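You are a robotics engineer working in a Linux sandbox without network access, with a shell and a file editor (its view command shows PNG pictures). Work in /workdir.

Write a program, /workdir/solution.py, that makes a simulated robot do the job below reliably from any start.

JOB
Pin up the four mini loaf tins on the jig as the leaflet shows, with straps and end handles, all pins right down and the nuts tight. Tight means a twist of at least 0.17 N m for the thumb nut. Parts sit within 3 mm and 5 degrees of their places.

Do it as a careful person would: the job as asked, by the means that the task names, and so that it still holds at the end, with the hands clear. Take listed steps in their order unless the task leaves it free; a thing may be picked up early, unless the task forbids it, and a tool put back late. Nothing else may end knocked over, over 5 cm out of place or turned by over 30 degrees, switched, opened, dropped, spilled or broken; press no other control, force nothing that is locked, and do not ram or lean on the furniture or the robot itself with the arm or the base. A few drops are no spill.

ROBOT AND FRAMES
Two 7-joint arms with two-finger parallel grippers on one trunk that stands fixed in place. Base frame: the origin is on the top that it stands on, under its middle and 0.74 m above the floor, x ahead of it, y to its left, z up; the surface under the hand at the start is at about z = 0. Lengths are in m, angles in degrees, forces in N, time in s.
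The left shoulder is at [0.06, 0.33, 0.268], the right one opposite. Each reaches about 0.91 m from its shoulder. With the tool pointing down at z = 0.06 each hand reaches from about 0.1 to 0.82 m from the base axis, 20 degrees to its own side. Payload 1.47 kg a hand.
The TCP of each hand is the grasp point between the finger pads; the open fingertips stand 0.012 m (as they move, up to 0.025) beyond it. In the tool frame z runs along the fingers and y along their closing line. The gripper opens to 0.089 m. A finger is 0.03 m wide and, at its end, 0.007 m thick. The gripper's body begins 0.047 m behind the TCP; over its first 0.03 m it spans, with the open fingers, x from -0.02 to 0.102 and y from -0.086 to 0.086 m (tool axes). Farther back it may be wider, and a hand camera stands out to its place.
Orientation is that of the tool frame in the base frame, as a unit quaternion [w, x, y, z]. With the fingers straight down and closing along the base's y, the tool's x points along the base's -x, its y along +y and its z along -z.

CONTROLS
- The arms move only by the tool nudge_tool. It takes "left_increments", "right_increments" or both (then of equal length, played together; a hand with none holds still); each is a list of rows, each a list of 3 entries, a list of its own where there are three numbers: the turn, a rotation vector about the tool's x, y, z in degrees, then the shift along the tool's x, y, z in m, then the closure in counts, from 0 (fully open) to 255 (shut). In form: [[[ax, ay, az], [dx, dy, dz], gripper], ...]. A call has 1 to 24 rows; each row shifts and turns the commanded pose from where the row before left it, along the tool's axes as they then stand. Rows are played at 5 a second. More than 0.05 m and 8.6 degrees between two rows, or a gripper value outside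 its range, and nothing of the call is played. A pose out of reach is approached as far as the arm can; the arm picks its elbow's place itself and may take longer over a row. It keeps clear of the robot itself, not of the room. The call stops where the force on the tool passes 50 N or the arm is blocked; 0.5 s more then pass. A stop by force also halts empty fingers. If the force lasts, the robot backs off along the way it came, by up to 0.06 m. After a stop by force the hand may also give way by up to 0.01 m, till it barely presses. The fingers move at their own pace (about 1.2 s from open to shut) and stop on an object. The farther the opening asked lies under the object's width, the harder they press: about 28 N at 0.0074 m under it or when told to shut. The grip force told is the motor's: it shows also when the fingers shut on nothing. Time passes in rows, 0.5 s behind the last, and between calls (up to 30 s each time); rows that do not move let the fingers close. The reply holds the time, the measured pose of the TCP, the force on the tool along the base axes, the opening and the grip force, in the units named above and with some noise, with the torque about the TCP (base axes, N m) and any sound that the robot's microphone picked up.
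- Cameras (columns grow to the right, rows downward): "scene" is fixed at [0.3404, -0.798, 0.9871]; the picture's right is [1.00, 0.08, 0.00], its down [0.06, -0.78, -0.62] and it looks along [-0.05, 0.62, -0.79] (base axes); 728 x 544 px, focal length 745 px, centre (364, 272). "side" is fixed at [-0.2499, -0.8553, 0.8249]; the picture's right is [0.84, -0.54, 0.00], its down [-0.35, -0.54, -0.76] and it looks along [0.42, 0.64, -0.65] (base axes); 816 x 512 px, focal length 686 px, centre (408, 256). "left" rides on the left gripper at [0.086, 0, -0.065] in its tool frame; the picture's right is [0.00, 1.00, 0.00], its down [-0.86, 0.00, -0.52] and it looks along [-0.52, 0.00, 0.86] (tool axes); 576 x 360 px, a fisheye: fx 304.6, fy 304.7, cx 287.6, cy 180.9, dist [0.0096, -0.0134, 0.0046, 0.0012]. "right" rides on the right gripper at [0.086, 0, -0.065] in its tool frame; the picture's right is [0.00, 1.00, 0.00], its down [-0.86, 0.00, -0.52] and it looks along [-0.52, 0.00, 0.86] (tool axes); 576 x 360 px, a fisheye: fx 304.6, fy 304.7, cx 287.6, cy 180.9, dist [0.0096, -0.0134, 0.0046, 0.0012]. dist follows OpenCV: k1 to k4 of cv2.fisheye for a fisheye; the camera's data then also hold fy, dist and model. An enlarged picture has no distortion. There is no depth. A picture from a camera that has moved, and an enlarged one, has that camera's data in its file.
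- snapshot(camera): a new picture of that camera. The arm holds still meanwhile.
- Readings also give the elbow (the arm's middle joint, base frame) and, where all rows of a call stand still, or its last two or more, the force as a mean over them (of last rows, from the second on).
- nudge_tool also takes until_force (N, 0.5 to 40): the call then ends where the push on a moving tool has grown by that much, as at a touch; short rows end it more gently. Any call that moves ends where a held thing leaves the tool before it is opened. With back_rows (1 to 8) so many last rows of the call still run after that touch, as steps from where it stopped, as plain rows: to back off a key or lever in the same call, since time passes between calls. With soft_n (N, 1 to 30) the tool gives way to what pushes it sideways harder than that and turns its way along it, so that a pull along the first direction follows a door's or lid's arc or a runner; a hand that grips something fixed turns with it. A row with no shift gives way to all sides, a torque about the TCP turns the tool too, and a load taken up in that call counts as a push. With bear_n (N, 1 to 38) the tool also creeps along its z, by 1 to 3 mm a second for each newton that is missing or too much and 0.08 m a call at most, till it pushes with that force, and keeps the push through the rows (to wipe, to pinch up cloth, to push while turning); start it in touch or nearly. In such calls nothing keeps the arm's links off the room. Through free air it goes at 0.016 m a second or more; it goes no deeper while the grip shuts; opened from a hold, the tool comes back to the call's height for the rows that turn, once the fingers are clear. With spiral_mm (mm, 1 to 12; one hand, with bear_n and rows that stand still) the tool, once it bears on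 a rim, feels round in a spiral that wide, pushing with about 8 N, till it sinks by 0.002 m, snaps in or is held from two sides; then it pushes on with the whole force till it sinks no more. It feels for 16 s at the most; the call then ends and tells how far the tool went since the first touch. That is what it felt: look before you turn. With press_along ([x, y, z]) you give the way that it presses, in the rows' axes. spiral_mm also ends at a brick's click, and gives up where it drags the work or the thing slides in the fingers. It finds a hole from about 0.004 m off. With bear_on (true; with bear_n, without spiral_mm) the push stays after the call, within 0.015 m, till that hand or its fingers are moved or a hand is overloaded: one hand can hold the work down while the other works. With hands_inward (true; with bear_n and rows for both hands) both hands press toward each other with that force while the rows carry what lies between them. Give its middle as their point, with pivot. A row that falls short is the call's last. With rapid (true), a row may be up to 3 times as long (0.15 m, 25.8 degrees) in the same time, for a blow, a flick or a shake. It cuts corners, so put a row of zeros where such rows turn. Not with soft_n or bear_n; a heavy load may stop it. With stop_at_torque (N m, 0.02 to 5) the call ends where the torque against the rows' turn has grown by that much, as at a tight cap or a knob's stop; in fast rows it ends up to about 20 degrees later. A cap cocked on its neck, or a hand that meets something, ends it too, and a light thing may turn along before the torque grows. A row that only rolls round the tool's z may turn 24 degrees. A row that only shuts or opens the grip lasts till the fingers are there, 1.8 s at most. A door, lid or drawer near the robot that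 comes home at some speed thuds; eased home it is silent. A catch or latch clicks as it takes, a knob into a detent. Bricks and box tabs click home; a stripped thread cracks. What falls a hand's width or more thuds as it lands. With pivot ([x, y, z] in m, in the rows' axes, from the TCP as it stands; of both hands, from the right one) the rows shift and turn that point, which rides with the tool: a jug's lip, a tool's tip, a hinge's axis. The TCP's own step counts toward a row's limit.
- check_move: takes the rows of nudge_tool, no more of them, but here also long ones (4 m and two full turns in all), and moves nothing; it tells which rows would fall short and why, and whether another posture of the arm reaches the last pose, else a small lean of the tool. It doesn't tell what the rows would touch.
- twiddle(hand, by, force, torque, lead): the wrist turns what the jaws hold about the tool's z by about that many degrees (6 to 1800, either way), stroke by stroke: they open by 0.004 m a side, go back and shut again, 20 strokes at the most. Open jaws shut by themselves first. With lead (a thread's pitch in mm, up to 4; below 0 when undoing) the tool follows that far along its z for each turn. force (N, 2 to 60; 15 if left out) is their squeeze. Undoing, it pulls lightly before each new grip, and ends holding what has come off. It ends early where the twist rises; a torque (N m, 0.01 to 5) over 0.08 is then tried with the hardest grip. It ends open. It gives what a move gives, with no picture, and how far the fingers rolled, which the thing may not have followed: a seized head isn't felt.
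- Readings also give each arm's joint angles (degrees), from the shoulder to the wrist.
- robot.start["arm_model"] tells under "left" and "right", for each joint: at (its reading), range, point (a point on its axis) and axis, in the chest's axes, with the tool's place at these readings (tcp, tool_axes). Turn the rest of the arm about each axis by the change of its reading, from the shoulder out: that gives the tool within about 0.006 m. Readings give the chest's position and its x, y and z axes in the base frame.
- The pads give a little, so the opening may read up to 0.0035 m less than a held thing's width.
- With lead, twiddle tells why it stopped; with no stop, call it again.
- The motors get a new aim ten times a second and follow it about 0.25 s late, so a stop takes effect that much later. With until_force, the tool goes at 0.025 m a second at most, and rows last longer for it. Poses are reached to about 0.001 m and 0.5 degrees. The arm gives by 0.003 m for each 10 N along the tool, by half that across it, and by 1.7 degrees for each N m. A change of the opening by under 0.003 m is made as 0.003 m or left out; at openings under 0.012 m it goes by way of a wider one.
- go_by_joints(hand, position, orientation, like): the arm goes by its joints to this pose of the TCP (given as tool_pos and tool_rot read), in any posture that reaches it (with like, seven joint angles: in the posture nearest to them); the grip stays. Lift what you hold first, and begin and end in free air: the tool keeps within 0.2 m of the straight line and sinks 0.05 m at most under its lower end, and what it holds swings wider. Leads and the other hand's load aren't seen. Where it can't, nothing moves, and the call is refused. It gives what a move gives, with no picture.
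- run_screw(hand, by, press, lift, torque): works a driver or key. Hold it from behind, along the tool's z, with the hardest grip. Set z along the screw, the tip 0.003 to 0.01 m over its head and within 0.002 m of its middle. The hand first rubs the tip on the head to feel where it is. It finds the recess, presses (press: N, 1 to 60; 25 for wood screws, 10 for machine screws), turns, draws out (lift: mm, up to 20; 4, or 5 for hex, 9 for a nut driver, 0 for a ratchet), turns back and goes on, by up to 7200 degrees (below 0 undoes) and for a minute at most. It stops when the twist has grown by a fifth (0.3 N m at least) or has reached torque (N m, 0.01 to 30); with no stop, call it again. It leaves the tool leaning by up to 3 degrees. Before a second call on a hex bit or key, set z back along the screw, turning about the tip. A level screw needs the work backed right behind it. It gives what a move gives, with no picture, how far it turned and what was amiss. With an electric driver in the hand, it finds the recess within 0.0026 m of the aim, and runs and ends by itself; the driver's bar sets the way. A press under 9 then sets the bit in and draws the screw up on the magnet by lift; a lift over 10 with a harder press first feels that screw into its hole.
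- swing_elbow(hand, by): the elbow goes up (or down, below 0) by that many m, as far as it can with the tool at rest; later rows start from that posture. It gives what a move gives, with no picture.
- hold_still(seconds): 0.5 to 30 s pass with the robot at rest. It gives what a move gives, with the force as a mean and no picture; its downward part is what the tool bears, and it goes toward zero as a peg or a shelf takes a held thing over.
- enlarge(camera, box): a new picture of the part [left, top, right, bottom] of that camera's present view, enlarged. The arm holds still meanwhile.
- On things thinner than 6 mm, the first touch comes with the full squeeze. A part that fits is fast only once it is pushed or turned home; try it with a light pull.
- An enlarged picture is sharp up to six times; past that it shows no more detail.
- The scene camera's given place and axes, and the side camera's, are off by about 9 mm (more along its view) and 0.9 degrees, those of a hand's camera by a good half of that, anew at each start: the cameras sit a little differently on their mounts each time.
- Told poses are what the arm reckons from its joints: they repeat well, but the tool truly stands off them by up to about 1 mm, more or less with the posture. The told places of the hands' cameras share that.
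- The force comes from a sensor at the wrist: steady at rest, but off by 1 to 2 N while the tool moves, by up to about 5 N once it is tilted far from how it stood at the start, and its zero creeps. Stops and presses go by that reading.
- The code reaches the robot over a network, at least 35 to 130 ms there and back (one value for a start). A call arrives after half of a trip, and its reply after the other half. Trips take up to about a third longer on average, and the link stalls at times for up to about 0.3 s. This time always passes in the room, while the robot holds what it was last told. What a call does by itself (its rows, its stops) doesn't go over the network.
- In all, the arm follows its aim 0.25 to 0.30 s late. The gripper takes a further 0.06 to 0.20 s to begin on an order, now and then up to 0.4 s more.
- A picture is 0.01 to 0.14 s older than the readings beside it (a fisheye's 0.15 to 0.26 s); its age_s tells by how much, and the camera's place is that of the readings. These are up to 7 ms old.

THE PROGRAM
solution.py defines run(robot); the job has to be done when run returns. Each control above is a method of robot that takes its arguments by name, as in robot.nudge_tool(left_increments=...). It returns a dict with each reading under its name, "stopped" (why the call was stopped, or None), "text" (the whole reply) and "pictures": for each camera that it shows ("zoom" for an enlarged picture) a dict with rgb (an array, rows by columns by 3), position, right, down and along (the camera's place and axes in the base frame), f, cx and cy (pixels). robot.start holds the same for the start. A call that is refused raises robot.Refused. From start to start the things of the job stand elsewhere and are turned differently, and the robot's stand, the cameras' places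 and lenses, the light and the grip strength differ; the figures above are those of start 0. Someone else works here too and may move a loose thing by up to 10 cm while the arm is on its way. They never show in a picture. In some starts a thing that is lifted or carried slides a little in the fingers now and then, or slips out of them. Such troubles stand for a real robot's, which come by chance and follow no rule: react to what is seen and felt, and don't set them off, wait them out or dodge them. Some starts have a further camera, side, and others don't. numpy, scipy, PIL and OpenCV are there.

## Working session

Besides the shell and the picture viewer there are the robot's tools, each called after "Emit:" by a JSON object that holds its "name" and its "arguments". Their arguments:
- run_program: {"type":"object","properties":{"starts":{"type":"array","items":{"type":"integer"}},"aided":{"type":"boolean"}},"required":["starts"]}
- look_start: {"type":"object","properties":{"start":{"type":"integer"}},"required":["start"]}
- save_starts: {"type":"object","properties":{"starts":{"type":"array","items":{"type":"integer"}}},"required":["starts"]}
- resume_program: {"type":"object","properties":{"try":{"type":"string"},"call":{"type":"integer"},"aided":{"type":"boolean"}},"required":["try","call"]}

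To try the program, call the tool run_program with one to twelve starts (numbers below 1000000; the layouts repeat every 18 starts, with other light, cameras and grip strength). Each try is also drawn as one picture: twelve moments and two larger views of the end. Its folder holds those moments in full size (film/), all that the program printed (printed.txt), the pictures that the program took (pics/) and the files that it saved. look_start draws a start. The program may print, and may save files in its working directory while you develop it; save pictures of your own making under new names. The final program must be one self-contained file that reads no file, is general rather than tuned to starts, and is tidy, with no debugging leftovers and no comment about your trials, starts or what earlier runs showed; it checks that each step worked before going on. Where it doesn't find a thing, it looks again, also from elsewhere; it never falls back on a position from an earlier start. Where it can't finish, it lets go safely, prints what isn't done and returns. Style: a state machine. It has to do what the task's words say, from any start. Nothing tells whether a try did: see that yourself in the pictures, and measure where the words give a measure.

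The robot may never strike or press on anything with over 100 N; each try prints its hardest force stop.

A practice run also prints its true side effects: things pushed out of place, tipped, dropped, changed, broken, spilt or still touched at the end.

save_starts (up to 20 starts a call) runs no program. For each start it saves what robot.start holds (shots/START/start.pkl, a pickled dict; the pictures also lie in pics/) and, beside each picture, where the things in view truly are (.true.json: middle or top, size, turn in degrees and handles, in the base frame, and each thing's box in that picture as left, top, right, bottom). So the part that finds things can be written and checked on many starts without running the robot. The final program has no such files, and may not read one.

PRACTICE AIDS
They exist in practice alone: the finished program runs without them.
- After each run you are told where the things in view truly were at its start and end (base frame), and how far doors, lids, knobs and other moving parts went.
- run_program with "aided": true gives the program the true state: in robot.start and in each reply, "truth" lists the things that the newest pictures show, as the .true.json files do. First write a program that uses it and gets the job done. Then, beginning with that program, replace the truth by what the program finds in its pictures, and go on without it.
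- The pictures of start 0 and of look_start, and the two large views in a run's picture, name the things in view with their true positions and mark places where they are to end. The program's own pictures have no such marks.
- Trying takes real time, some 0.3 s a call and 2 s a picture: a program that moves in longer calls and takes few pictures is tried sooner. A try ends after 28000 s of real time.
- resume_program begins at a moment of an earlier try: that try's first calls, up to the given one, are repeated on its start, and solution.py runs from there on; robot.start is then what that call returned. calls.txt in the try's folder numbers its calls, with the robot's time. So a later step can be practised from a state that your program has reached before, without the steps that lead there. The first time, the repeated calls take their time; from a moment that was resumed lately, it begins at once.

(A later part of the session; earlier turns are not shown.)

```bash
cd /workdir && cat src/10_geometry.py src/20_view.py src/25_arm.py
```

```text
from collections import Counter
from dataclasses import dataclass
from functools import partial
from itertools import islice, product

import cv2
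import numpy as np
from scipy.optimize import least_squares
from scipy.spatial.transform import Rotation

# ---------------------------------------------------------------------------
# Geometry.  A pose is a 4x4 matrix; lengths are in metres, angles in degrees.
# ---------------------------------------------------------------------------


def wrap(angle, period=360.0):
    return (angle + period / 2) % period - period / 2


def pose(position=(0, 0, 0), turn=(0, 0, 0)):
    """A pose from a position and a rotation vector, or a stack of them."""
    result = np.tile(np.eye(4), (*np.shape(position)[:-1], 1, 1))
    result[..., :3, :3] = Rotation.from_rotvec(turn, degrees=True).as_matrix()
    result[..., :3, 3] = position
    return result


def flat(x, y, z=0.0, yaw=0.0):
    return pose((x, y, z), (0, 0, yaw))


def shifted(start, x=0.0, y=0.0, z=0.0):
    """The pose moved along the base's axes."""
    return pose((x, y, z)) @ start


def at_height(start, z):
    return shifted(start, z=z - start[2, 3])


def inverse(matrix):
    return np.linalg.inv(matrix)


def apply(matrix, points):
    return np.asarray(points, float) @ matrix[:3, :3].T + matrix[:3, 3]


def turn_of(matrix):
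    return Rotation.from_matrix(matrix[:3, :3]).as_rotvec(degrees=True)


def bearing(vector):
    return np.degrees(np.arctan2(vector[1], vector[0]))


def yaw_of(matrix):
    """Heading of a pose's x axis, read off its (nearly level) y axis."""
    return bearing(matrix[:3, 1]) - 90 * np.sign(matrix[2, 2])


def lean_of(matrix):
    """Angle between a pose's z axis and the vertical line."""
    return np.degrees(np.arccos(min(1.0, abs(matrix[2, 2]))))


def gap(a, b):
    """Level distance between two poses."""
    return np.linalg.norm(a[:2, 3] - b[:2, 3])


def fingers_down(position, facing, tilt=0.0):
    """A tool pose with the camera towards `facing`, raised by `tilt`."""
    return flat(*position, facing) @ pose(turn=(0, -tilt, 0)) @ pose(turn=(180, 0, 0))


def fingertip_reach(opening):
    """How far the fingertips stand beyond the TCP."""
    return np.interp(opening, [0, 0.015, 0.03, 0.045, 0.06, 0.075, 0.089],
                     [0.0245, 0.0254, 0.0252, 0.0238, 0.0212, 0.0175, 0.0125])


class Setback(Exception):
    """A step did not work; the state machine decides how to go on."""


# ---------------------------------------------------------------------------
# Pictures and outline fitting
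# ---------------------------------------------------------------------------

CAMERA_MOUNT = (pose((0.086, 0, -0.0648), (0, -31.13, 0)) @ pose(turn=(0, 0, 90)))


def colour_channels(rgb):
    """Log brightness, log red/green and log green/blue."""
    r, g, b = np.moveaxis(np.log(rgb.astype(np.float32) + 14), -1, 0)
    return np.stack([(r + g + b) / 3, r - g, g - b], -1)


def edge_field(channels, blur, floor):
    """Edge directions as doubled-angle vectors whose length saturates at 1."""
    smooth = cv2.GaussianBlur(channels * np.float32([1, 1.5, 1.5]), (0, 0), blur)
    dx = cv2.Sobel(smooth, cv2.CV_32F, 1, 0) / 8
    dy = cv2.Sobel(smooth, cv2.CV_32F, 0, 1) / 8
    xx, yy, xy = (dx * dx).sum(-1), (dy * dy).sum(-1), (dx * dy).sum(-1)
    return np.stack([xx - yy, 2 * xy], -1) / (xx + yy + floor ** 2)[..., None]


def lookup(image, pixels):
    """Bilinear samples of an image at pixels of any leading shape."""
    flat_pixels = pixels.reshape(-1, 2).astype(np.float32)
    count = len(flat_pixels)
    rows = np.zeros((-(-count // 2048) * 2048, 2), np.float32)
    rows[:count] = flat_pixels
    values = cv2.remap(image, rows.reshape(-1, 2048, 2), None, cv2.INTER_LINEAR,
                       borderMode=cv2.BORDER_REPLICATE)
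    return values.reshape(len(rows), -1)[:count].reshape(*pixels.shape[:-1], -1)


def project(lens, points):
    """Pixels of points that are given in the camera's own frame."""
    x, y, z = np.moveaxis(points, -1, 0)
    if lens.get("model") == "fisheye":
        radius = np.maximum(np.hypot(x, y), 1e-9)
        angle = np.arctan2(radius, z)
        scale = angle * np.polyval([*lens["dist"][::-1], 1], np.minimum(angle, 1.3) ** 2) / radius
    else:
        scale = 1 / np.maximum(z, 1e-4)
    return np.stack([lens["f"] * x * scale + lens["cx"],
                     lens.get("fy", lens["f"]) * y * scale + lens["cy"]], -1)


class View:
    """A hand camera's picture with the tool's pose and opening at that moment."""

    def __init__(self, picture, tool, mount, opening):
        self.lens = picture
        self.tool = tool
        self.opening = opening
        self.camera = tool @ mount
        self.channels = colour_channels(picture["rgb"])
        self._fields = {}

    @property
    def eye(self):
        return self.camera[:3, 3]

    def pixels(self, points):
        return project(self.lens, (points - self.eye) @ self.camera[:3, :3])

    def shows(self, pixels, margin=2):
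        rows, columns = self.channels.shape[:2]
        return ((pixels >= margin) & (pixels <= [columns - 1 - margin, rows - 1 - margin])).all(-1)

    def pixel_size(self, point):
        return np.linalg.norm(point - self.eye) / self.lens["f"]

    def colours(self, points):
        return lookup(self.channels, self.pixels(points))

    def field(self, blur):
        if blur not in self._fields:
            self._fields[blur] = edge_field(self.channels, blur, 0.022 / blur)
        return self._fields[blur]

    def plan(self, frame, half_x, half_y, step):
        """The picture redrawn on a pose's xy plane: colours, points, coverage."""
        x, y = np.meshgrid(np.arange(-half_x, half_x + step / 2, step),
                           np.arange(-half_y, half_y + step / 2, step))
        points = apply(frame, np.stack([x, y, np.zeros_like(x)], -1))
        pixels = self.pixels(points)
        return lookup(self.channels, pixels), points, self.shows(pixels)


def circle(x, y, z, radius, count=24, weight=1.0, start=0.0, sweep=360.0):
    """Outline samples: rows of point (3), tangent (3) and weight."""
    a = np.radians(start + sweep * (np.arange(count) + 0.5) / count)
    one = np.ones(count)
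    return np.stack([x + radius * np.cos(a), y + radius * np.sin(a), z * one,
                     -np.sin(a), np.cos(a), 0 * one, weight * one], -1)


def line(first, last, count=12, weight=0.3):
    first, last = np.array(first, float), np.array(last, float)
    points = first + np.linspace(0, 1, count)[:, None] * (last - first)
    tangent = (last - first) / np.linalg.norm(last - first)
    return np.hstack([points, np.tile([*tangent, weight], (count, 1))])


def trace(view, outline, places):
    """Pixels and unit normals of an outline at one pose or a stack of them."""
    axes = np.swapaxes(places[..., :3, :3], -1, -2)
    points = outline[:, :3] @ axes + places[..., None, :3, 3]
    pixels = view.pixels(points)
    along = view.pixels(points + 1e-4 * outline[:, 3:6] @ axes) - pixels
    along /= np.linalg.norm(along, axis=-1, keepdims=True) + 1e-12
    return pixels, along[..., ::-1] * [1, -1]


def support(view, outline, places, blur=1.2):
    """How well the picture's edges follow an outline, from about 0 to 1."""
    pixels, normals = trace(view, outline, places)
    nx, ny = normals[..., 0], normals[..., 1]
    field = lookup(view.field(blur), pixels)
    agreement = field[..., 0] * (nx * nx - ny * ny) + field[..., 1] * 2 * nx * ny
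    seen = view.shows(pixels)
    return (np.maximum(agreement, -0.3) * seen).sum(-1) / np.maximum(seen.sum(-1), 0.5 * len(outline))


def nearest_edges(view, pixels, normals, reach):
    """Offsets along the normals to the best edge within reach, and its strength."""
    steps = np.arange(-np.ceil(reach) - 2, np.ceil(reach) + 2.1, 0.5)
    across = pixels[:, None] + steps[:, None] * normals[:, None]
    along = normals[:, None, ::-1] * [1, -1]
    profile = sum(lookup(view.channels, across + k * along) for k in (-1, 0, 1)) / 3
    slope = np.linalg.norm((profile[:, 4:] - profile[:, :-4]) * [1, 1.5, 1.5], axis=-1)
    steps = steps[2:-2]
    peaks = (slope[:, 1:-1] >= slope[:, :-2]) & (slope[:, 1:-1] >= slope[:, 2:])
    strength = slope[:, 1:-1] ** 2 / (slope[:, 1:-1] ** 2 + 0.1 ** 2)
    merit = peaks * strength * np.exp(-0.5 * (steps[1:-1] / reach) ** 2)
    best = merit.argmax(1)
    rows = np.arange(len(pixels))
    before, top, after = (slope[rows, best + k] for k in range(3))
    fine = np.clip(0.5 * (before - after) / (before - 2 * top + after - 1e-9), -0.5, 0.5)
    return steps[best + 1] + 0.5 * fine, merit[rows, best] * view.shows(pixels)


def fit(view, outline, place, spread, reach, prior=None):
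    """Refines a pose until the outline lies on the picture's edges.

    spread: how far the pose may be from `prior` (three lengths, three angles,
    in its own axes).  reach: how far from the outline edges are sought.
    """
    prior = place if prior is None else prior
    spread = np.maximum(spread, 1e-7)
    relative = inverse(prior) @ place
    state = np.r_[relative[:3, 3], turn_of(relative)] / spread

    def placed(values):
        return prior @ pose(values[:3] * spread[:3], values[3:] * spread[3:])

    reach = max(reach / view.pixel_size(apply(place, outline[:, :3].mean(0))), 1.5)
    for _ in range(7):
        pixels, normals = trace(view, outline, placed(state))
        offsets, strength = nearest_edges(view, pixels, normals, reach)
        slopes = np.stack([((view.pixels(apply(placed(state + 1e-3 * unit), outline[:, :3])) - pixels)
                            * normals).sum(-1) / 1e-3 for unit in np.eye(6)], -1)
        change = np.zeros(6)
        for _ in range(4):
            misfit = (offsets - slopes @ change) / (0.4 * reach)
            weights = outline[:, 6] * strength / (1 + misfit ** 2)
            change = np.linalg.solve(slopes.T * weights @ slopes + np.eye(6),
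                                     slopes.T * weights @ offsets - state)
        state = state + change
        reach = max(0.65 * reach, 1.5)
    return placed(state)


def shifts(reach, step):
    """A square grid of level shifts, as poses."""
    steps = np.arange(-reach, reach + step / 2, step)
    return pose(list(product(steps, steps, [0])))


def locate(view, outline, place, reach, turn=0.0):
    """Finds an outline near an expected pose in its plane: (pose, support)."""
    size = view.pixel_size(apply(place, outline[:, :3].mean(0)))
    step = max(size, reach / 20)
    tries = place @ shifts(reach, step)
    best = tries[support(view, outline, tries, 1.2 if step < 1.6 * size else 2.4).argmax()]
    found = fit(view, outline, best, (0.003, 0.003, 0, 0, 0, turn), max(1.5 * step, 0.0005))
    return found, support(view, outline, found)


def peaks(response, least, window):
    """Rows and columns of a map's local maxima, the strongest first."""
    tops = (response >= cv2.dilate(response, np.ones((window, window)))) & (response > least)
    rows, columns = np.nonzero(tops)
    order = np.argsort(-response[rows, columns])
    return list(zip(rows[order], columns[order]))


# ---------------------------------------------------------------------------
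# Where an arm's links go
# ---------------------------------------------------------------------------


class Arm:
    def __init__(self, start, side):
        model = start["arm_model"][side]
        chest = np.array(start["chest position"])
        self.zero = np.array(model["at"])
        self.limits = np.array(model["range"])
        self.points = np.array(model["point"]) + chest
        self.axes = np.array(model["axis"])
        self.tool = pose(model["tcp"] + chest)
        self.tool[:3, :3] = np.transpose(model["tool_axes"])

    def forward(self, angles):
        """A point on each joint's axis, the axes, and the tool's pose."""
        turns = Rotation.from_rotvec(self.axes * (angles - self.zero)[:, None], degrees=True)
        chain, points, axes = np.eye(4), [], []
        for turn, point, axis in zip(turns.as_matrix(), self.points, self.axes):
            points.append(apply(chain, point))
            axes.append(chain[:3, :3] @ axis)
            link = np.eye(4)
            link[:3, :3], link[:3, 3] = turn, point - turn @ point
            chain = chain @ link
        return np.array(points), np.array(axes), chain @ self.tool

    def follow(self, angles, tools):
        """The postures along tool poses; the arm moves its joints as little as it can."""
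        angles, postures = np.array(angles), []
        for goal in tools:
            for _ in range(2):
                points, axes, tool = self.forward(angles)
                slopes = np.vstack([np.cross(axes, tool[:3, 3] - points).T, axes.T])
                error = np.r_[goal[:3, 3] - tool[:3, 3], np.radians(turn_of(goal @ inverse(tool)))]
                angles = angles + np.degrees(
                    slopes.T @ np.linalg.solve(slopes @ slopes.T + 1e-4 * np.eye(6), error))
            postures.append(angles)
        return np.array(postures)

    def balls(self, angles):
        """Balls (x, y, z, radius) round the forearm, which bulges outward.
        A tightly folded arm may swing its elbow aside, which needs more room."""
        points, axes, _ = self.forward(angles)
        elbow, wrist, out = points[3], points[5], axes[3] * np.sign(points[0, 1])
        backward = -angles[1] * np.sign(np.cos(np.radians(angles[2])))
        swing = np.clip(max(0.005 * (angles[3] - 162), 0.02 * (backward - 58)), 0, 0.15)
        return np.array([(*elbow + 0.095 * out, 0.048 + swing), (*elbow - 0.02 * out, 0.06 + swing),
                         (*wrist + 0.27 * axes[4] * np.sign(axes[4] @ (elbow - wrist)) + 0.08 * out, 0.048),
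                         (*wrist + 0.065 * axes[5] * np.sign(points[0, 1]), 0.042), (*wrist, 0.075)])
```

```bash
cd /workdir && cat src/30_hand.py src/40_jig.py
```

```text
# ---------------------------------------------------------------------------
# One arm with its gripper and camera
# ---------------------------------------------------------------------------

OPEN = 0.089
WRIST = (0, 0, -0.25)


class Hand:
    def __init__(self, robot, side):
        self.robot = robot
        self.side = side
        self.reading = robot.start
        self.lens = robot.start["pictures"][side]
        self.arm = Arm(robot.start, side)
        self.shoulder = self.arm.points[0, :2]
        self.mount = CAMERA_MOUNT
        self.jig = None
        self.closure = self.counts(self.read("width"))
        self.adopt()

    # -- readings ------------------------------------------------------------

    def read(self, name):
        return self.reading[f"{self.side}_{name}"]

    def measured(self):
        w, x, y, z = self.read("tool_rot")
        return pose(self.read("tool_pos"), Rotation.from_quat([x, y, z, w]).as_rotvec(degrees=True))

    def radius(self, place):
        return np.linalg.norm(place[:2, 3] - self.shoulder)

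    def heading(self, place):
        return bearing(place[:2, 3] - self.shoulder)

    def twist(self, tool):
        """Roughly the last joint's angle that a tool pose needs."""
        return wrap(yaw_of(tool) - self.heading(tool))

    def twist_now(self):
        joint = self.read("joint angles")[6] * (1 if self.side == "left" else -1)
        return joint + wrap(self.twist(self.aim) - joint)

    # -- paths ---------------------------------------------------------------

    def path(self, stops, step, turn_step, start=None):
        """Poses through the stops, in steps of at most these sizes."""
        poses = []
        start, twist = (self.aim, self.twist_now()) if start is None else (start, self.twist(start))
        for goal in stops:
            turn = wrap(yaw_of(goal) - yaw_of(start))
            swing = wrap(self.heading(goal) - self.heading(start))
            if abs(twist + turn - swing) > 180 and abs(turn) + abs(swing) > 25:
                turn -= 360 * np.sign(twist + turn - swing)
            twist += turn - swing
            poses += self.leg(start, goal, turn, step, turn_step)
            start = goal
        return poses or [start]

    def leg(self, start, goal, turn, step, turn_step):
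        """Near the bench the TCP goes straight, higher up the wrist; both go round the arm's own foot."""
        high = min(start[2, 3], goal[2, 3]) > 0.155
        pivot = WRIST if high else (0, 0, 0)
        axes = pose(turn=turn_of(start))
        lean = turn_of(inverse(flat(0, 0, 0, turn) @ axes) @ goal)
        first, last = (apply(end, pivot)[:2] - self.shoulder for end in (start, goal))
        least = min(np.linalg.norm(first), np.linalg.norm(last), 0.27 if high else 0.15)
        swing = wrap(bearing(last) - bearing(first))
        straight = abs(swing) < (100 if high else 160)

        def between(share):
            tool = flat(0, 0, 0, share * turn) @ axes @ pose(turn=share * lean)
            point = first + share * (last - first)
            radius = max(np.linalg.norm(point), least)
            heading = np.radians(bearing(point) if straight else bearing(first) + share * swing)
            point = radius * np.array([np.cos(heading), np.sin(heading)])
            return shifted(tool, *(self.shoulder + point - apply(tool, pivot)[:2]),
                           start[2, 3] + share * (goal[2, 3] - start[2, 3]))

        track = np.array([between(share)[:3, 3] for share in np.linspace(0, 1, 9)])
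        length = 8 * np.linalg.norm(np.diff(track, axis=0), axis=1).max()
        count = int(np.ceil(max(length / step, (abs(turn) + np.linalg.norm(lean)) / turn_step) - 1e-6))
        return [between((k + 1) / count) for k in range(count)]

    def rows(self, poses):
        steps = [inverse(a) @ b for a, b in zip([self.aim] + poses, poses)]
        return [[turn_of(s).tolist(), s[:3, 3].tolist(), self.closure] for s in steps]

    def reaches(self, stops):
        """Asks the robot whether the arm gets through these poses."""
        for coarseness in (1, 1.5, 2.2):
            poses = self.path(stops, 0.12 * coarseness, 50 * coarseness)
            if len(poses) <= 24:
                try:
                    reply = self.robot.check_move(**{f"{self.side}_increments": self.rows(poses)})
                except self.robot.Refused:
                    return False
                return "fall short" not in reply["text"]
        return False

    # -- moves ---------------------------------------------------------------

    def play(self, poses, **options):
        """Plays poses as rows and keeps track of the commanded pose; returns
        why the robot stopped, or None."""
        for first in range(0, len(poses), 24):
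            batch, start = poses[first:first + 24], self.aim
            self.reading = self.robot.nudge_tool(
                **{f"{self.side}_increments": self.rows(batch)}, **options)
            stopped, measured = self.reading["stopped"], self.measured()
            if "out of reach" in self.reading["text"] and np.linalg.norm((batch[-1] - measured)[:3, 3]) > 0.003:
                stopped = stopped or "out of reach"
            way = batch[-1][:3, 3] - start[:3, 3]
            if stopped and "row's line" in stopped and np.linalg.norm(way[:2]) < 0.003:
                share = np.clip((measured[2, 3] - start[2, 3]) / (way[2] + 1e-9), 0, 1)
                self.aim = at_height(batch[min(int(share * len(batch)), len(batch) - 1)], measured[2, 3])
            elif stopped or "bear_n" in options or "soft_n" in options:
                self.adopt()
            else:
                self.aim = batch[-1]
            if stopped:
                return stopped
        return None

    def adopt(self):
        """Takes the measured pose for the commanded one until a free move tells better."""
        self.aim, self.samples = self.measured(), 0

    def move(self, *stops, step=0.04, settle=0):
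        """A move through free air."""
        start, poses = self.aim, self.path(stops, step, 8.0)
        length = np.linalg.norm((poses[-1] - start)[:3, 3])
        stopped = self.play(poses + poses[-1:] * settle)
        if stopped and "blocked" in stopped:
            self.retrace([start] + poses)
        error = inverse(self.aim) @ self.measured()
        miss = max(np.linalg.norm(error[:3, 3]) / (0.004 + 0.01 * length), np.linalg.norm(turn_of(error)) / 2)
        if stopped or miss > (1 if self.samples else 3):
            self.adopt()
            raise Setback(f"the {self.side} arm did not get there ({stopped or 'it fell short'})")
        # The joints move in small steps; averaging finds the commanded pose.
        self.samples = min(self.samples + 1, 5)
        trust = 1 if length > 0.15 else 1 / min(self.samples, 2)
        self.aim = self.aim @ pose(trust * error[:3, 3], turn_of(error) / self.samples)

    def retrace(self, poses):
        """Takes a blocked arm a few steps back the way it came."""
        reached = np.argmin([np.linalg.norm((other - self.aim)[:3] * (1, 1, 1, 4)) for other in poses])
        self.play(self.path(poses[max(reached - 4, 0):max(reached, 1)][::-1], 0.02, 8.0))

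    def raise_elbow(self):
        """Brings the elbow back over the line from the shoulder to the wrist."""
        points = self.arm.forward(np.array(self.read("joint angles")))[0]
        line_of_arm = points[5, :2] - self.shoulder
        across = np.array([-line_of_arm[1], line_of_arm[0]]) / np.linalg.norm(line_of_arm)
        if abs((points[3, :2] - self.shoulder) @ across) > 0.04:
            try:
                self.reading = self.robot.swing_elbow(hand=self.side, by=0.2)
            except self.robot.Refused:
                pass

    def feel(self, goal, force, step=0.003):
        """Moves straight until a touch; returns how far short of the goal it ended."""
        self.play(self.path([goal], step, 2.0), until_force=force)
        return np.linalg.norm(goal[:3, 3] - self.aim[:3, 3])

    def bear(self, force, rows, way=(), **options):
        """Presses straight down with a steady force, at rest and then along a way."""
        self.play([self.aim] * rows + list(way), bear_n=force,
                  press_along=(-self.aim[2, :3]).tolist(), **options)

    def twiddle(self, torque):
        """Turns a nut on, stroke by stroke; returns whether it got tight."""
        try:
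            self.reading = self.robot.twiddle(hand=self.side, by=1800, lead=1.0, torque=torque, force=15)
        except self.robot.Refused:
            self.reading = self.robot.hold_still(seconds=0.5)
        self.closure = self.counts(self.read("width"))
        self.adopt()
        return "rose to the torque" in (self.reading["stopped"] or "")

    # -- fingers -------------------------------------------------------------

    @staticmethod
    def counts(opening):
        return int(np.clip(round((0.0892 - opening) / 0.000352), 0, 255))

    def open_to(self, opening):
        if self.closure != self.counts(opening):
            self.closure = self.counts(opening)
            self.play([self.aim])

    def shut(self):
        self.closure = 255
        self.play([self.aim])

    def holds(self, width):
        return self.closure == 255 and abs(self.read("width") - width) < min(0.6 * width, 0.002 + 0.05 * width)

    def is_empty(self):
        return self.closure < 255 or self.read("width") < 0.001

    # -- camera --------------------------------------------------------------

    def view_of(self, picture):
        axes = np.eye(4)
        axes[:3, :3] = np.stack([picture["right"], picture["down"], picture["along"]], -1)
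        tool = pose(self.read("tool_pos"), turn_of(axes @ inverse(CAMERA_MOUNT)))
        return View(picture, tool, self.mount, self.read("width"))

    def snapshot(self):
        return self.view_of(self.robot.snapshot(camera=self.side)["pictures"][self.side])

    def look(self, points, margin=12):
        """An enlarged picture that takes in the given points."""
        pixels = project(self.lens, apply(inverse(self.measured() @ self.mount), points))
        size = np.array(self.lens["rgb"].shape[1::-1])
        low, high = np.clip(pixels.min(0) - margin, 0, size), np.clip(pixels.max(0) + margin, 0, size)
        side = np.minimum(max(*(high - low), 100), size)
        corner = np.clip((low + high - side) / 2, 0, size - side)
        box = [int(v) for v in (*corner, *(corner + side))]
        return self.view_of(self.robot.enlarge(camera=self.side, box=box)["pictures"]["zoom"])


# ---------------------------------------------------------------------------
# The jig.  Its frame lies on the bench under its middle: x across it, away
# from the robot, y along it.
# ---------------------------------------------------------------------------

FORMER_TOP = 0.057
FORMERS = (-0.117, -0.039, 0.039, 0.117)
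ROWS = (-0.032, 0.032)
STUDS = (-0.176, 0.176)
FORMER_HOLES = np.array([(x, y, FORMER_TOP) for y in FORMERS for x in ROWS])
FORMER_HOLE_RADIUS = 0.0028


def spot_jig(view):
    """The jig's rough pose from its row of bright wooden blocks: (pose, match)."""
    step = 0.004
    x, y = np.meshgrid(np.arange(-0.06, 0.061, step), np.arange(-0.2, 0.201, step))
    pattern = np.zeros(x.shape, np.float32)
    for middle, half in [(f, 0.019) for f in FORMERS] + [(s, 0.013) for s in STUDS]:
        pattern[(abs(y - middle) <= half) & (abs(x) <= 0.047)] = 1
    pattern = cv2.GaussianBlur(pattern, (0, 0), 1)
    best = None, -1
    for yaw in range(-90, 90, 2):
        colours, points, seen = view.plan(flat(*view.eye[:2], FORMER_TOP, yaw), 0.6, 0.6, step)
        glow = np.exp(colours[..., 0] / 2) * (colours[..., 1] + colours[..., 2])
        glow = np.where(seen, glow, np.median(glow[seen])).astype(np.float32)
        match = cv2.matchTemplate(glow, pattern, cv2.TM_CCOEFF_NORMED)
        match[cv2.matchTemplate(np.float32(seen), np.ones_like(pattern), cv2.TM_CCORR)
              < 0.9 * pattern.size] = 0
        row, column = np.unravel_index(match.argmax(), match.shape)
        if match[row, column] > best[1]:
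            middle = points[row + pattern.shape[0] // 2, column + pattern.shape[1] // 2]
            best = flat(*middle[:2], 0, yaw), match[row, column]
    return best


def sight_former_holes(view, jig, reach):
    """The formers' holes in a picture, as (place on the jig, pixel) pairs."""
    sightings = []
    for hole in FORMER_HOLES:
        point = apply(jig, hole)
        if view.shows(view.pixels(point), 8) and clear_of_fingers(view, point):
            place, score = locate(view, circle(0, 0, 0, FORMER_HOLE_RADIUS), pose(point), reach)
            if score > 0.7:
                sightings.append((hole, view.pixels(place[:3, 3])))
    return sightings


def clear_of_fingers(view, points):
    """Whether the lines of sight to points pass the fingers."""
    eye, opening = apply(inverse(view.tool), view.eye), view.opening
    rays = apply(inverse(view.tool), points) - eye
    x, y, z = np.moveaxis(eye + np.linspace(0.3, 1, 30).reshape(-1, *[1] * rays.ndim) * rays, -1, 0)
    tip = fingertip_reach(opening)
    thickness = 0.009 + np.clip(tip - 0.02 - z, 0, 0.03)
    return ~((abs(x) < 0.017) & (z < tip + 0.001)
             & (abs(y) > opening / 2 - 0.001) & (abs(y) < opening / 2 + thickness)).any(0)


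def solve_mount(shots, jig):
    """The camera's true mount and the jig's pose from sightings of its holes:
    (mount, jig, typical misfit)."""
    spread = np.array([0.006] * 3 + [0.8] * 3 + [0.03, 0.03, 5])

    def unpack(values):
        v = values * spread
        return pose(v[:3]) @ CAMERA_MOUNT @ pose(turn=v[3:6]), jig @ flat(*v[6:8], 0, v[8])

    def misfits(values):
        mount, place = unpack(values)
        result = []
        for view, sightings in shots:
            holes, pixels = (np.array(column) for column in zip(*sightings))
            points = apply(inverse(view.tool @ mount) @ place, holes)
            result.append(((project(view.lens, points) - pixels) * points[:, 2:] / view.lens["f"]).ravel())
        return np.concatenate(result)

    values = np.zeros(len(spread))
    for loss in ("soft_l1", "cauchy"):
        values = least_squares(lambda v: np.r_[misfits(v) / 0.0002, v], values, loss=loss, f_scale=3.0).x
    return (*unpack(values), np.percentile(abs(misfits(values)), 80))
```

```bash
cd /workdir && cat src/45_parts.py src/50_seeing.py
```

```text
# ---------------------------------------------------------------------------
# The parts.  A part's frame has z up, as it sits on the jig, from the face that
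# it rests on there; x runs along a flat part's length.
# ---------------------------------------------------------------------------

FINGER_HALF_WIDTH = 0.015
FINGERTIP = 0.025
SHANK = 0.6     # the weight that marks a shank's edges


@dataclass(eq=False)
class Kind:
    name: str
    half: tuple             # half length and half width of its top face
    top: float              # height of that face
    tint: tuple             # the mix of colour channels that sets it off from wood
    rest: float             # its height where it is laid out
    supply: tuple           # where on the bench, from the jig, the search begins
    opening: float          # of the fingers that go round it
    width: float            # of the fingers that hold it
    hover: float            # distance from which it is looked at before the grip
    depth: float            # how far it goes down into or over its seat
    cruise: float           # height at which it is carried over the bench

    def lowest(self, place):
        return apply(place, self.hull)[:, 2].min()

    def highest(self, place):
        return apply(place, self.hull)[:, 2].max()

    def sunk(self, place):
        """Whether it stands with a shank in a hole."""
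        return place[2, 2] > 0.95 and self.hull[:, 2].min() < 0

    def footing(self, place):
        """The height of what a part in this pose rests on."""
        return place[2, 3] if self.sunk(place) else self.lowest(place)

    def on_table(self, lean):
        attitude = pose(turn=(0, lean, 0))
        return shifted(attitude, z=-self.lowest(attitude))

    def centre(self, place):
        return apply(place, self.middle)


@dataclass(eq=False)
class Flat(Kind):
    """A part made of sheet."""
    period: int             # turn after which it looks the same
    outline: np.ndarray     # edges seen from above; those of weight 1 tell it apart
    tips: list              # where the fingertips may go, the best first
    tilts: tuple            # how the fingers may lean
    leans: list             # (roll, pitch) with which it may lie against things

    def __post_init__(self):
        self.middle, self.pinched = (0, 0, self.top), self.tips[0]
        self.hull = np.array([(u * self.half[0], v * self.half[1], z) for u in np.linspace(-1, 1, 5)
                              for v in (-1, 1) for z in (0, self.outline[:, 2].max())])

    def edges(self, place, eye, held):
        return self.outline

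    def distance(self, points):
        x, y, z = points.T
        return np.maximum(np.maximum(abs(x) - self.half[0], abs(y) - self.half[1]) - 0.06 * self.top,
                          z - self.hull[:, 2].max())

    def overlap(self, a, b):
        return (abs((inverse(a) @ b)[:2, 3]) < 1.7 * np.array(self.half)).all()

    def attitudes(self, yaw, astray):
        return [flat(0, 0, 0, yaw + turn) @ pose(turn=(*lean, 0)) for turn in range(0, self.period, 180)
                for lean in [(0, 0)] + self.leans * astray]

    def spread(self, place, loose):
        return np.array([0.003, 0.003, 0.004 * loose, 5 * loose, 5 * loose, 3])

    def grips(self, part):
        """(effort, the part's pose, the tool's pose in its frame) for each way to take it."""
        for tip, facing, tilt in product(self.tips, (0, 180), self.tilts):
            yield (abs(tilt) / 40 + (tip != self.tips[0]), part,
                   fingers_down(tip, facing, tilt) @ pose((0.009 * np.sign(tilt), 0, -FINGERTIP)))


@dataclass(eq=False)
class Round(Kind):
    """A turned part with a head."""
    profile: list           # cylinders (low, high, radius), the head first
    bulge: float            # how far the head's flanks stand out beyond its rims
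    bore: float             # radius of a hole along its axis, or 0
    bite: float             # how far the fingertips go past the head's middle
    socket: tuple           # height and radius of the hole that shows its seat
    lying: float            # its lean when it lies on its side

    period = 45

    def __post_init__(self):
        self.middle = self.pinched = (0, 0, np.mean(self.profile[0][:2]))
        self.hull = np.vstack([circle(0, 0, z, radius, 8, start=-22.5)[:, :3]
                               for low, high, radius in self.profile for z in (low, high)])

    def edges(self, place, eye, held):
        """The rims and flanks that show from an eye point."""
        eye = apply(inverse(place), eye)
        profile = [part for part in self.profile if held or part[0] >= 0 or not self.sunk(place)]
        side = np.cross((0, 0, 1), eye) / np.hypot(*eye[:2])
        slant = np.hypot(*eye[:2]) / np.linalg.norm(eye)
        edges = []
        for index, (low, high, radius) in enumerate(profile):
            weight, girth = (1, 0.5, SHANK, SHANK)[index], radius + self.bulge * (index < 2)
            edges += [line(flank + (0, 0, low + 0.001), flank + (0, 0, high - 0.001),
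                           round(slant * (high - low) / 0.0012), weight)
                      for flank in (girth * side, -girth * side)]
            edges += [circle(0, 0, z, radius, 28, weight) for z in (low, high) if radius > 0.003]
        edges = np.vstack(edges)
        edges = edges[self.passing(edges[:, :3], eye, profile) > -0.0003]
        if self.bore and slant < 0.9:
            edges = np.vstack([edges, circle(0, 0, self.top * (eye[2] > 0), self.bore, 20, 0.9)])
        return edges

    def distance(self, points, profile=None):
        radial, z = np.hypot(points[..., 0], points[..., 1]), points[..., 2]
        return np.min([np.max([radial - radius, low - z, z - high], 0)
                       for low, high, radius in profile or self.profile], 0)

    def passing(self, points, eye, profile):
        """How closely the lines of sight through points pass the part."""
        along = np.linspace(-0.04, 0.04, 81)[:, None, None] * eye / np.linalg.norm(eye)
        return self.distance(points + along, profile).min(0)

    def overlap(self, a, b):
        return np.linalg.norm((self.centre(a) - self.centre(b))[:2]) < 1.55 * self.half[0]

    def attitudes(self, yaw, astray):
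        ways = [*product(range(0, 360, 15), {90, self.lying}), (0, 180),
                *product(range(0, 360, 24), (24, 42, 60, 110, 130))]
        return [flat(0, 0, 0, turn) @ pose(turn=(0, lean, 0)) for turn, lean in [(0, 0)] + ways * astray]

    def needs_prop(self, place):
        """Whether it could not stay in a pose without leaning on something."""
        lean = np.degrees(np.arccos(np.clip(place[2, 2], -1, 1)))
        return min(abs(lean - steady) for steady in (0, self.lying, 90, 180)) > 8

    def spread(self, place, loose):
        height = 0.003 * loose
        if abs(place[2, 2]) > 0.95:
            return np.array([0.003, 0.003, height, 5 * loose, 5 * loose, 0])
        if self.needs_prop(place):
            return np.array([0.002, 0.002, 0.002, 10, 10, 0])
        return np.array([height, 0.003, 0.003, 8, 12 * loose, 0])

    def grips(self, part):
        """(effort, the part's pose, the tool's pose in its frame) for each way to take it.
        A part that must be stood up is taken aslant, in a corner of the pads."""
        centre, upright = self.centre(part), part[2, 2] > 0.95
        if abs(part[2, 2]) > 0.95:
            facings = range(0, 360, 45)
        else:
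            facings = bearing(part[:3, 2]) + np.array([0, 180])
        room = centre[2] - self.footing(part) - 0.0007
        bite = self.bite if upright else 0.0045
        holds = [(0, 0), (15, None), (-15, None)]
        if not upright:
            holds += [(0, -0.009), (0, 0.009), (35, None), (45, None), (55, None)]
        for facing in facings:
            for tilt, aside in holds:
                if aside is None:
                    sine, cosine = abs(np.sin(np.radians(tilt))), np.cos(np.radians(tilt))
                    aside = np.sign(tilt) * np.clip(FINGER_HALF_WIDTH - (room - bite * cosine) / sine, 0, 0.0115)
                tool = fingers_down(centre, facing, tilt) @ pose((aside, 0, bite - FINGERTIP))
                frame = part @ flat(0, 0, 0, bearing(tool[:3, 1] @ part[:3, :3]) - 90)
                yield abs(tilt) / 60 + 20 * abs(aside), frame, inverse(frame) @ tool


def holes(places, z, radius):
    return np.vstack([circle(x, 0, z, radius) for x in places])


def long_edge(half_x, y, z, count=12):
    return line((0.004 - half_x, y, z), (half_x - 0.004, y, z), count, 0.05)


def end_edges(half_x, low_y, high_y, z):
    return np.vstack([line((x, low_y + 0.004, z), (x, high_y - 0.004, z), 6, 0.05)
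                      for x in (-half_x, half_x)])


def leans(rolls, pitches):
    return ([(sign * roll, 0) for roll in rolls for sign in (-1, 1)]
            + [(0, sign * pitch) for pitch in pitches for sign in (-1, 1)])


GREY = (0, -1, -1)

TIN = Flat(
    "tin", half=(0.051, 0.023), top=0.042, tint=GREY, rest=0.0, supply=(-0.03, 0.3),
    opening=0.063, width=0.05, hover=0.07, depth=0.04, cruise=0.05, period=180,
    outline=np.vstack([holes(ROWS, 0.042, 0.0024), end_edges(0.051, -0.023, 0.023, 0.041),
                       long_edge(0.051, -0.023, 0.041), long_edge(0.051, 0.023, 0.041)]),
    tips=[(x, 0, 0.021) for x in (0, 0.022, -0.022)], tilts=(0, 15, -15, 30, -30),
    leans=leans((15, 30), (10, 20, 30)))
STRAP = Flat(
    "strap", half=(0.189, 0.01), top=0.0025, tint=GREY, rest=0.0142, supply=(0.14, 0),
    opening=0.028, width=0.02, hover=0.06, depth=0.021, cruise=0.03, period=180,
    outline=np.vstack([holes(FORMERS, 0.0025, 0.0024), holes(STUDS, 0.0025, 0.0033),
                       end_edges(0.189, -0.01, 0.01, 0.0025),
                       long_edge(0.189, -0.01, 0.0025, 48), long_edge(0.189, 0.01, 0.0025, 48)]),
    tips=[(x, y, -0.0027) for x in (0, 0.078, -0.078) for y in (0, 0.002, -0.002)],
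    tilts=(0,), leans=leans((), (3,)))
PIN = Round(
    "pin", half=(0.007, 0.007), top=0.02, tint=(0, 1, -0.3), rest=0.025, supply=(-0.04, -0.29),
    opening=0.024, width=0.0137, hover=0.04, depth=0.02, cruise=0.053,
    profile=[(0.0072, 0.0198, 0.0064), (0.0002, 0.0072, 0.0063), (-0.0165, 0, 0.002), (-0.02, -0.0165, 0.0012)],
    bulge=0.0003, bore=0, bite=0.008, socket=(0.0, 0.0024), lying=90)
HANDLE = Flat(                          # its lip stands on the +y side
    "end handle", half=(0.048, 0.016), top=0.0025, tint=GREY, rest=0.0, supply=(0.15, -0.3),
    opening=0.016, width=0.0023, hover=0.06, depth=0.018, cruise=0.04, period=360,
    outline=np.vstack([holes(ROWS, 0.0025, 0.0033), end_edges(0.048, -0.013, 0.019, 0.0025),
                       long_edge(0.048, -0.013, 0.0025), long_edge(0.041, 0.0178, 0.017)]),
    tips=[(0, 0.0178, 0.006)], tilts=(0, 15, -15), leans=leans((15, 30), (10, 20)))
NUT = Round(
    "thumb nut", half=(0.013, 0.013), top=0.027, tint=(0, -1, 1), rest=0.004, supply=(-0.04, -0.33),
    opening=0.038, width=0.0247, hover=0.04, depth=0.009, cruise=0.04,
    profile=[(0.0163, 0.0267, 0.0123), (0, 0.0163, 0.0075)],
    bulge=0, bore=0.0032, bite=0.0027, socket=(-0.006, 0.0033), lying=73)

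# The leaflet's steps: each part with its seat on the jig.
STEPS = ([(TIN, flat(0, y, 0.018)) for y in FORMERS]
         + [(STRAP, flat(x, 0, 0.06, 90)) for x in ROWS]
         + [(PIN, flat(x, y, 0.0625)) for y in FORMERS for x in ROWS]
         + [(HANDLE, flat(0, y, 0.0625, 0 if y > 0 else 180)) for y in STUDS]
         + [(NUT, flat(x, y, 0.071)) for y in STUDS for x in ROWS])
NUT_TRAVEL = 0.0063     # from set on to tight
NUT_TORQUE = 0.25


# ---------------------------------------------------------------------------
# Seeing the parts
# ---------------------------------------------------------------------------


def in_sight(view, kind, place, held=False):
    """The samples of a part's outline that the picture shows past the fingers."""
    outline = kind.edges(place, view.eye, held)
    points = apply(place, outline[:, :3])
    return outline[view.shows(view.pixels(points), 4) & clear_of_fingers(view, points)]


def colouring(view, kind, place):
    """How well a turned part's colour fills its outline and ends there, from 0 to 1."""
    grid = shifts(0.021, 0.0015)[:, :3, 3]
    points = kind.centre(place) + grid @ view.camera[:3, :3].T
    points = points[view.shows(view.pixels(points)) & clear_of_fingers(view, points)]
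    distance = kind.passing(*(apply(inverse(place), p) for p in (points, view.eye)), kind.profile[:2])
    tint = view.colours(points) @ kind.tint
    inside, ring = tint[distance < -0.0007], tint[(distance > 0.0012) & (distance < 0.004)]
    if min(len(inside), len(ring)) < 10:
        return 0.0
    high, low = np.median(inside), np.median(ring)
    agreement = np.mean(inside > low + 0.3 * (high - low)) - np.mean(ring > low + 0.6 * (high - low))
    return max(agreement, 0) * np.clip((high - low) / 0.25, 0, 1)


def likeness(view, kind, place, held=False):
    """Support for a part: each group of its edges must show, but for the grey
    shank of a pin that is held over a grey strap."""
    outline = in_sight(view, kind, place, held)
    weights, counts = np.unique(outline[:, 6], return_counts=True)
    if counts[weights == 1].sum() < (8 if held else 14):
        return 0.0
    blur = 1.2 * np.clip(round(0.0003 / view.pixel_size(place[:3, 3])), 1, 3)
    groups = weights[counts >= 6]
    scores = np.array([support(view, outline[outline[:, 6] == weight], place, blur) for weight in groups])
    score = min(scores.mean(), 1.25 * scores[(groups != SHANK) | (not held)].min())
    if isinstance(kind, Round) and not held:
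        return np.sqrt(max(score, 0)) * colouring(view, kind, place)
    return score


def glimpses(view, kind, astray):
    """Rough middles and headings of the patches that have a part's colour and size.
    A flat part that is astray may lie on its like, where only its edges show."""
    square = isinstance(kind, Flat)
    step, margin = (0.003 if square else 0.002), 0.008
    height = (0.012 if astray else kind.rest) + kind.middle[2]
    above = view.eye[2] - height
    middle = view.eye[:2] + 0.5 * above * view.camera[:2, 2] / max(-view.camera[2, 2], 0.5)
    reach = np.clip(1.3 * above, 0.2, 0.42)
    colours, points, seen = view.plan(flat(*middle, height), reach, reach, step)
    tint = colours @ np.float32(kind.tint)
    tint = np.clip(np.where(seen, tint - np.median(tint[seen]), 0), -0.1, 0.6).astype(np.float32)
    field = np.float32(edge_field(colours, 0.7, 0.03) * seen[..., None])
    count = int((np.hypot(*kind.half) + margin) / step)
    x, y = np.meshgrid(*[np.arange(-count, count + 1) * step] * 2)
    yaws = np.arange(0, 180, np.degrees(0.008 / kind.half[0])) if square else [0.0]

    def mean(image, mask):
        return cv2.filter2D(image, -1, np.float32(mask / mask.sum()))

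    by_colour, by_edges = [], []
    for yaw in yaws:
        u, v, _ = np.moveaxis(apply(flat(0, 0, 0, -yaw), np.stack([x, y, 0 * x], -1)), -1, 0)
        ends, sides = abs(u) - kind.half[0], abs(v) - kind.half[1]
        outside = np.maximum(ends, sides) if square else np.hypot(u, v) - kind.half[0]
        masks = outside <= 0, (outside > 0) & (outside <= margin)
        on_face, on_rim = (mean(tint, mask) for mask in masks)
        variance = sum(mean(tint ** 2, mask) for mask in masks) / 2 - (on_face + on_rim) ** 2 / 4
        by_colour.append((on_face - on_rim) / 2 / np.sqrt(np.maximum(variance, 0) + 0.05 ** 2))
        if square and astray:
            along = field @ np.float32([np.cos(np.radians(2 * yaw)), np.sin(np.radians(2 * yaw))])
            rim = abs(outside) < 0.6 * step
            by_edges.append(np.min([mean(along, rim & (ends > sides))]
                                   + [mean(-along, rim & (ends < sides) & (v * side > 0)) for side in (-1, 1)], 0))
    return [(points[row, column], yaws[matches[:, row, column].argmax()])
            for matches, most in ((np.array(by_colour), 24), (np.array(by_edges), 8)) if len(matches)
            for row, column in peaks(matches.max(0), 0.4, 2 * int(kind.half[1] / step) + 1)[:most]]


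def resting_poses(view, kind, point, yaw, bench, astray):
    """The poses in which a part might rest with its middle seen at a point: as
    it is laid out or, if parts are astray, any way up on whatever is there."""
    poses = []
    for attitude in kind.attitudes(yaw, astray):
        for level in bench.levels if astray else [kind.rest]:
            middle = kind.centre(attitude)
            height = level + middle[2] - kind.footing(attitude)
            seen = point + (view.eye - point) * (height - point[2]) / (view.eye[2] - point[2])
            place = pose(seen - middle) @ attitude
            on_its_block = kind is PIN and level == kind.rest and lean_of(place) < 10
            if not astray or (kind.sunk(place) == on_its_block and bench.bears(apply(place, kind.hull), level)
                              and bench.holds_up(kind, place, 0.008)):
                poses.append(place)
    return poses


def sift(view, kind, outline, starts, spread, seed):
    """A pose near the starts whose outline follows the picture's edges.  The best
    of many random tries are varied again and again, by less and less."""
    random, middle = np.random.default_rng(seed), pose(kind.middle)
    groups = [outline[outline[:, 6] == weight] for weight in np.unique(outline[:, 6])]
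    best = np.array(starts) @ middle
    for scale in (1, 0.7, 0.5, 0.35, 0.25, 0.15):
        steps = random.normal(size=(2500, 6)) * spread * scale
        tries = best[random.integers(len(best), size=len(steps))] @ pose(steps[:, :3], steps[:, 3:])
        blur = 1.2 * np.clip(round(0.0015 * scale / view.pixel_size(best[0, :3, 3])), 1, 8)
        scores = sum(support(view, group[::1 + len(group) // 36], tries @ inverse(middle), blur) for group in groups)
        sight = view.eye - tries[:, :3, 3]
        edge_on = (sight * tries[:, :3, 2]).sum(1) < 0.2 * np.linalg.norm(sight, axis=1)
        best = tries[np.argsort(edge_on * isinstance(kind, Flat) - scores)[:80]]
    return best[0] @ inverse(middle)


def refine(view, kind, start, spread, reach=0.0012, held=False):
    """A part's exact pose close to a given one: (pose, likeness)."""
    outline = in_sight(view, kind, start, held)
    if len(outline) < 20:
        return start, 0.0
    found = fit(view, outline, start, spread, reach)
    return found, likeness(view, kind, found, held)


def pin_down(view, kind, starts, reach, bench=None):
    """A resting part's exact pose near one of the expected ones: (pose, likeness).
    With a bench, the part may lean on what is there; of two poses that fit alike,
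    the plainer one wins."""
    size, loose = view.pixel_size(starts[0][:3, 3]), bench is not None
    step = max(1.3 * size, reach / (5 if len(starts) > 2 else 9))
    blur = 1.2 * np.clip(round(step / size), 1, 4)
    arcs = np.arange(-int(reach / step), int(reach / step) + 1) * step if isinstance(kind, Flat) else [0]
    leads = []
    for start in starts:
        outline = in_sight(view, kind, start)
        if len(outline) >= 20:
            tries = np.vstack([shifts(reach, step) @ start @ flat(0, 0, 0, np.degrees(arc / kind.half[0]))
                               for arc in arcs])
            scores = support(view, outline[::1 + len(outline) // 70], tries, blur)
            leads.append((scores.max(), tries[scores.argmax()]))
    leads = [lead for _, lead in sorted(leads, key=lambda entry: -entry[0])[:8]]
    if loose and isinstance(kind, Flat):
        spread = (0.005, 0.005, 0.005, 5, *[0.25 / kind.half[0]] * 2)
        leads += [sift(view, kind, kind.outline, starts, spread, seed) for seed in range(3)]

    def possible(place):
        seated = isinstance(kind, Round) and in_line(view, kind, bench.seated(kind), kind.centre(place))
        return bench.holds_up(kind, place, 0.005) and not seated

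    best = starts[0], 0.0
    for lead in leads:
        oddness = loose * (lead[2, 2] < 0.99999) * (0.05 if isinstance(kind, Flat) else 0.03)
        looseness = 0.07 if isinstance(kind, Flat) else 0.12
        for freedom in range(1 + loose):
            lead, score = refine(view, kind, lead, kind.spread(lead, freedom), max(1.2 * step, 0.0007))
            if not loose or possible(lead):
                doubt = oddness + max(looseness * freedom, 0.08 * (isinstance(kind, Round) and kind.needs_prop(lead)))
                best = max(best, (lead, score - doubt), key=lambda entry: entry[1])
    return best


def looks_like_metal(view, kind, place):
    """Whether a flat part's face in a wide picture is greyer than the bench."""
    face = [(u * kind.half[0], v * kind.half[1], kind.top) for u in np.linspace(-0.8, 0.8, 9) for v in (-0.5, 0.5)]
    wood = np.percentile(view.channels[::8, ::8] @ GREY, 25)
    return np.median(view.colours(apply(place, face)) @ GREY) > wood + 0.14


def in_line(view, kind, places, point):
    """Whether the line of sight to a point meets a part in any of these poses."""
    ray = (point - view.eye) / np.linalg.norm(point - view.eye)
    for place in places:
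        reach = (kind.centre(place) - view.eye) @ ray + np.linspace(-0.03, 0.03, 41) * isinstance(kind, Round)
        if kind.distance(apply(inverse(place), view.eye + reach[:, None] * ray)).min() < 0.002:
            return True
    return False


def spot(view, kind, bench, closer=None):
    """The loose parts of a kind that a picture shows.  Parts that are astray are
    made out in enlarged pictures, which `closer` takes."""
    astray = closer is not None
    seated = bench.seated(kind)
    found = [(place, 1.0) for place in seated]

    def distinct(least):
        parts = []
        for place, score in sorted(found, key=lambda entry: -entry[1]):
            if score > least and not any(kind.overlap(other, place) for other in parts):
                parts.append(place)
        return parts

    for point, yaw in glimpses(view, kind, astray):
        sure = distinct(0.8)
        if len(sure) == sum(other is kind for other, _ in STEPS):
            break
        if view.shows(view.pixels(point), 12) and bench.in_range(point) and not in_line(view, kind, sure, point):
            plain = resting_poses(view, kind, point, yaw, bench, False)
            place, score = plain[0], 0.0
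            if not astray:
                place, score = pin_down(view, kind, plain, 0.008)
            elif looks_like_metal(view, kind, place) if isinstance(kind, Flat) else colouring(view, kind, place) > 0.3:
                starts = resting_poses(view, kind, point, yaw, bench, True) or plain
                place, score = pin_down(closer(place, 0.028), kind, starts, 0.008, bench)
            if isinstance(kind, Round) or looks_like_metal(view, kind, place):
                found.append((place, score))
    return distinct(0.64)[len(seated):]


def in_grip(view, kind, expected):
    """A held part's pose, which may have slid between the pads: (pose, likeness)."""
    swivel = 0.1 / kind.half[0] * isinstance(kind, Flat)
    spread = (0.002, 0.0007, 0.002, 1, 2, swivel)
    near, outline = refine(view, kind, expected, spread, held=True), in_sight(view, kind, expected, True)
    if near[1] > 0.85 or len(outline) < 20:
        return near
    sunk = [shifted(expected, z=-depth) for depth in np.arange(0, 0.0121, 0.001)]
    leads = [sunk[support(view, outline, np.array(sunk), 2.4).argmax()]]
    leads += [sift(view, kind, outline, sunk, (0.005, 0.0007, 0.002, 1, 6, swivel), seed) for seed in range(3)]
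    fits = [near] + [refine(view, kind, lead, spread, held=True) for lead in leads]
    doubts = [0, 0.03] + [0.1 if isinstance(kind, Flat) else 0.2] * 3
    return max(((place, score - doubt) for (place, score), doubt in zip(fits, doubts)), key=lambda entry: entry[1])


def sight_socket(view, kind, seat):
    """The seat shifted onto the hole that a pin or a nut goes to, where that shows."""
    height, radius = kind.socket
    hole = shifted(seat, z=height)
    sight = view.eye - hole[:3, 3]
    if sight[2] < 0.5 * np.linalg.norm(sight):
        return seat
    hole = flat(*hole[:3, 3], bearing(sight))
    found, score = locate(view, circle(0, 0, 0, radius, 24, 1, -110, 220), hole, 0.002)
    return shifted(seat, *(found - hole)[:2, 3]) if score > 0.6 and gap(found, hole) < 0.0025 else seat
```

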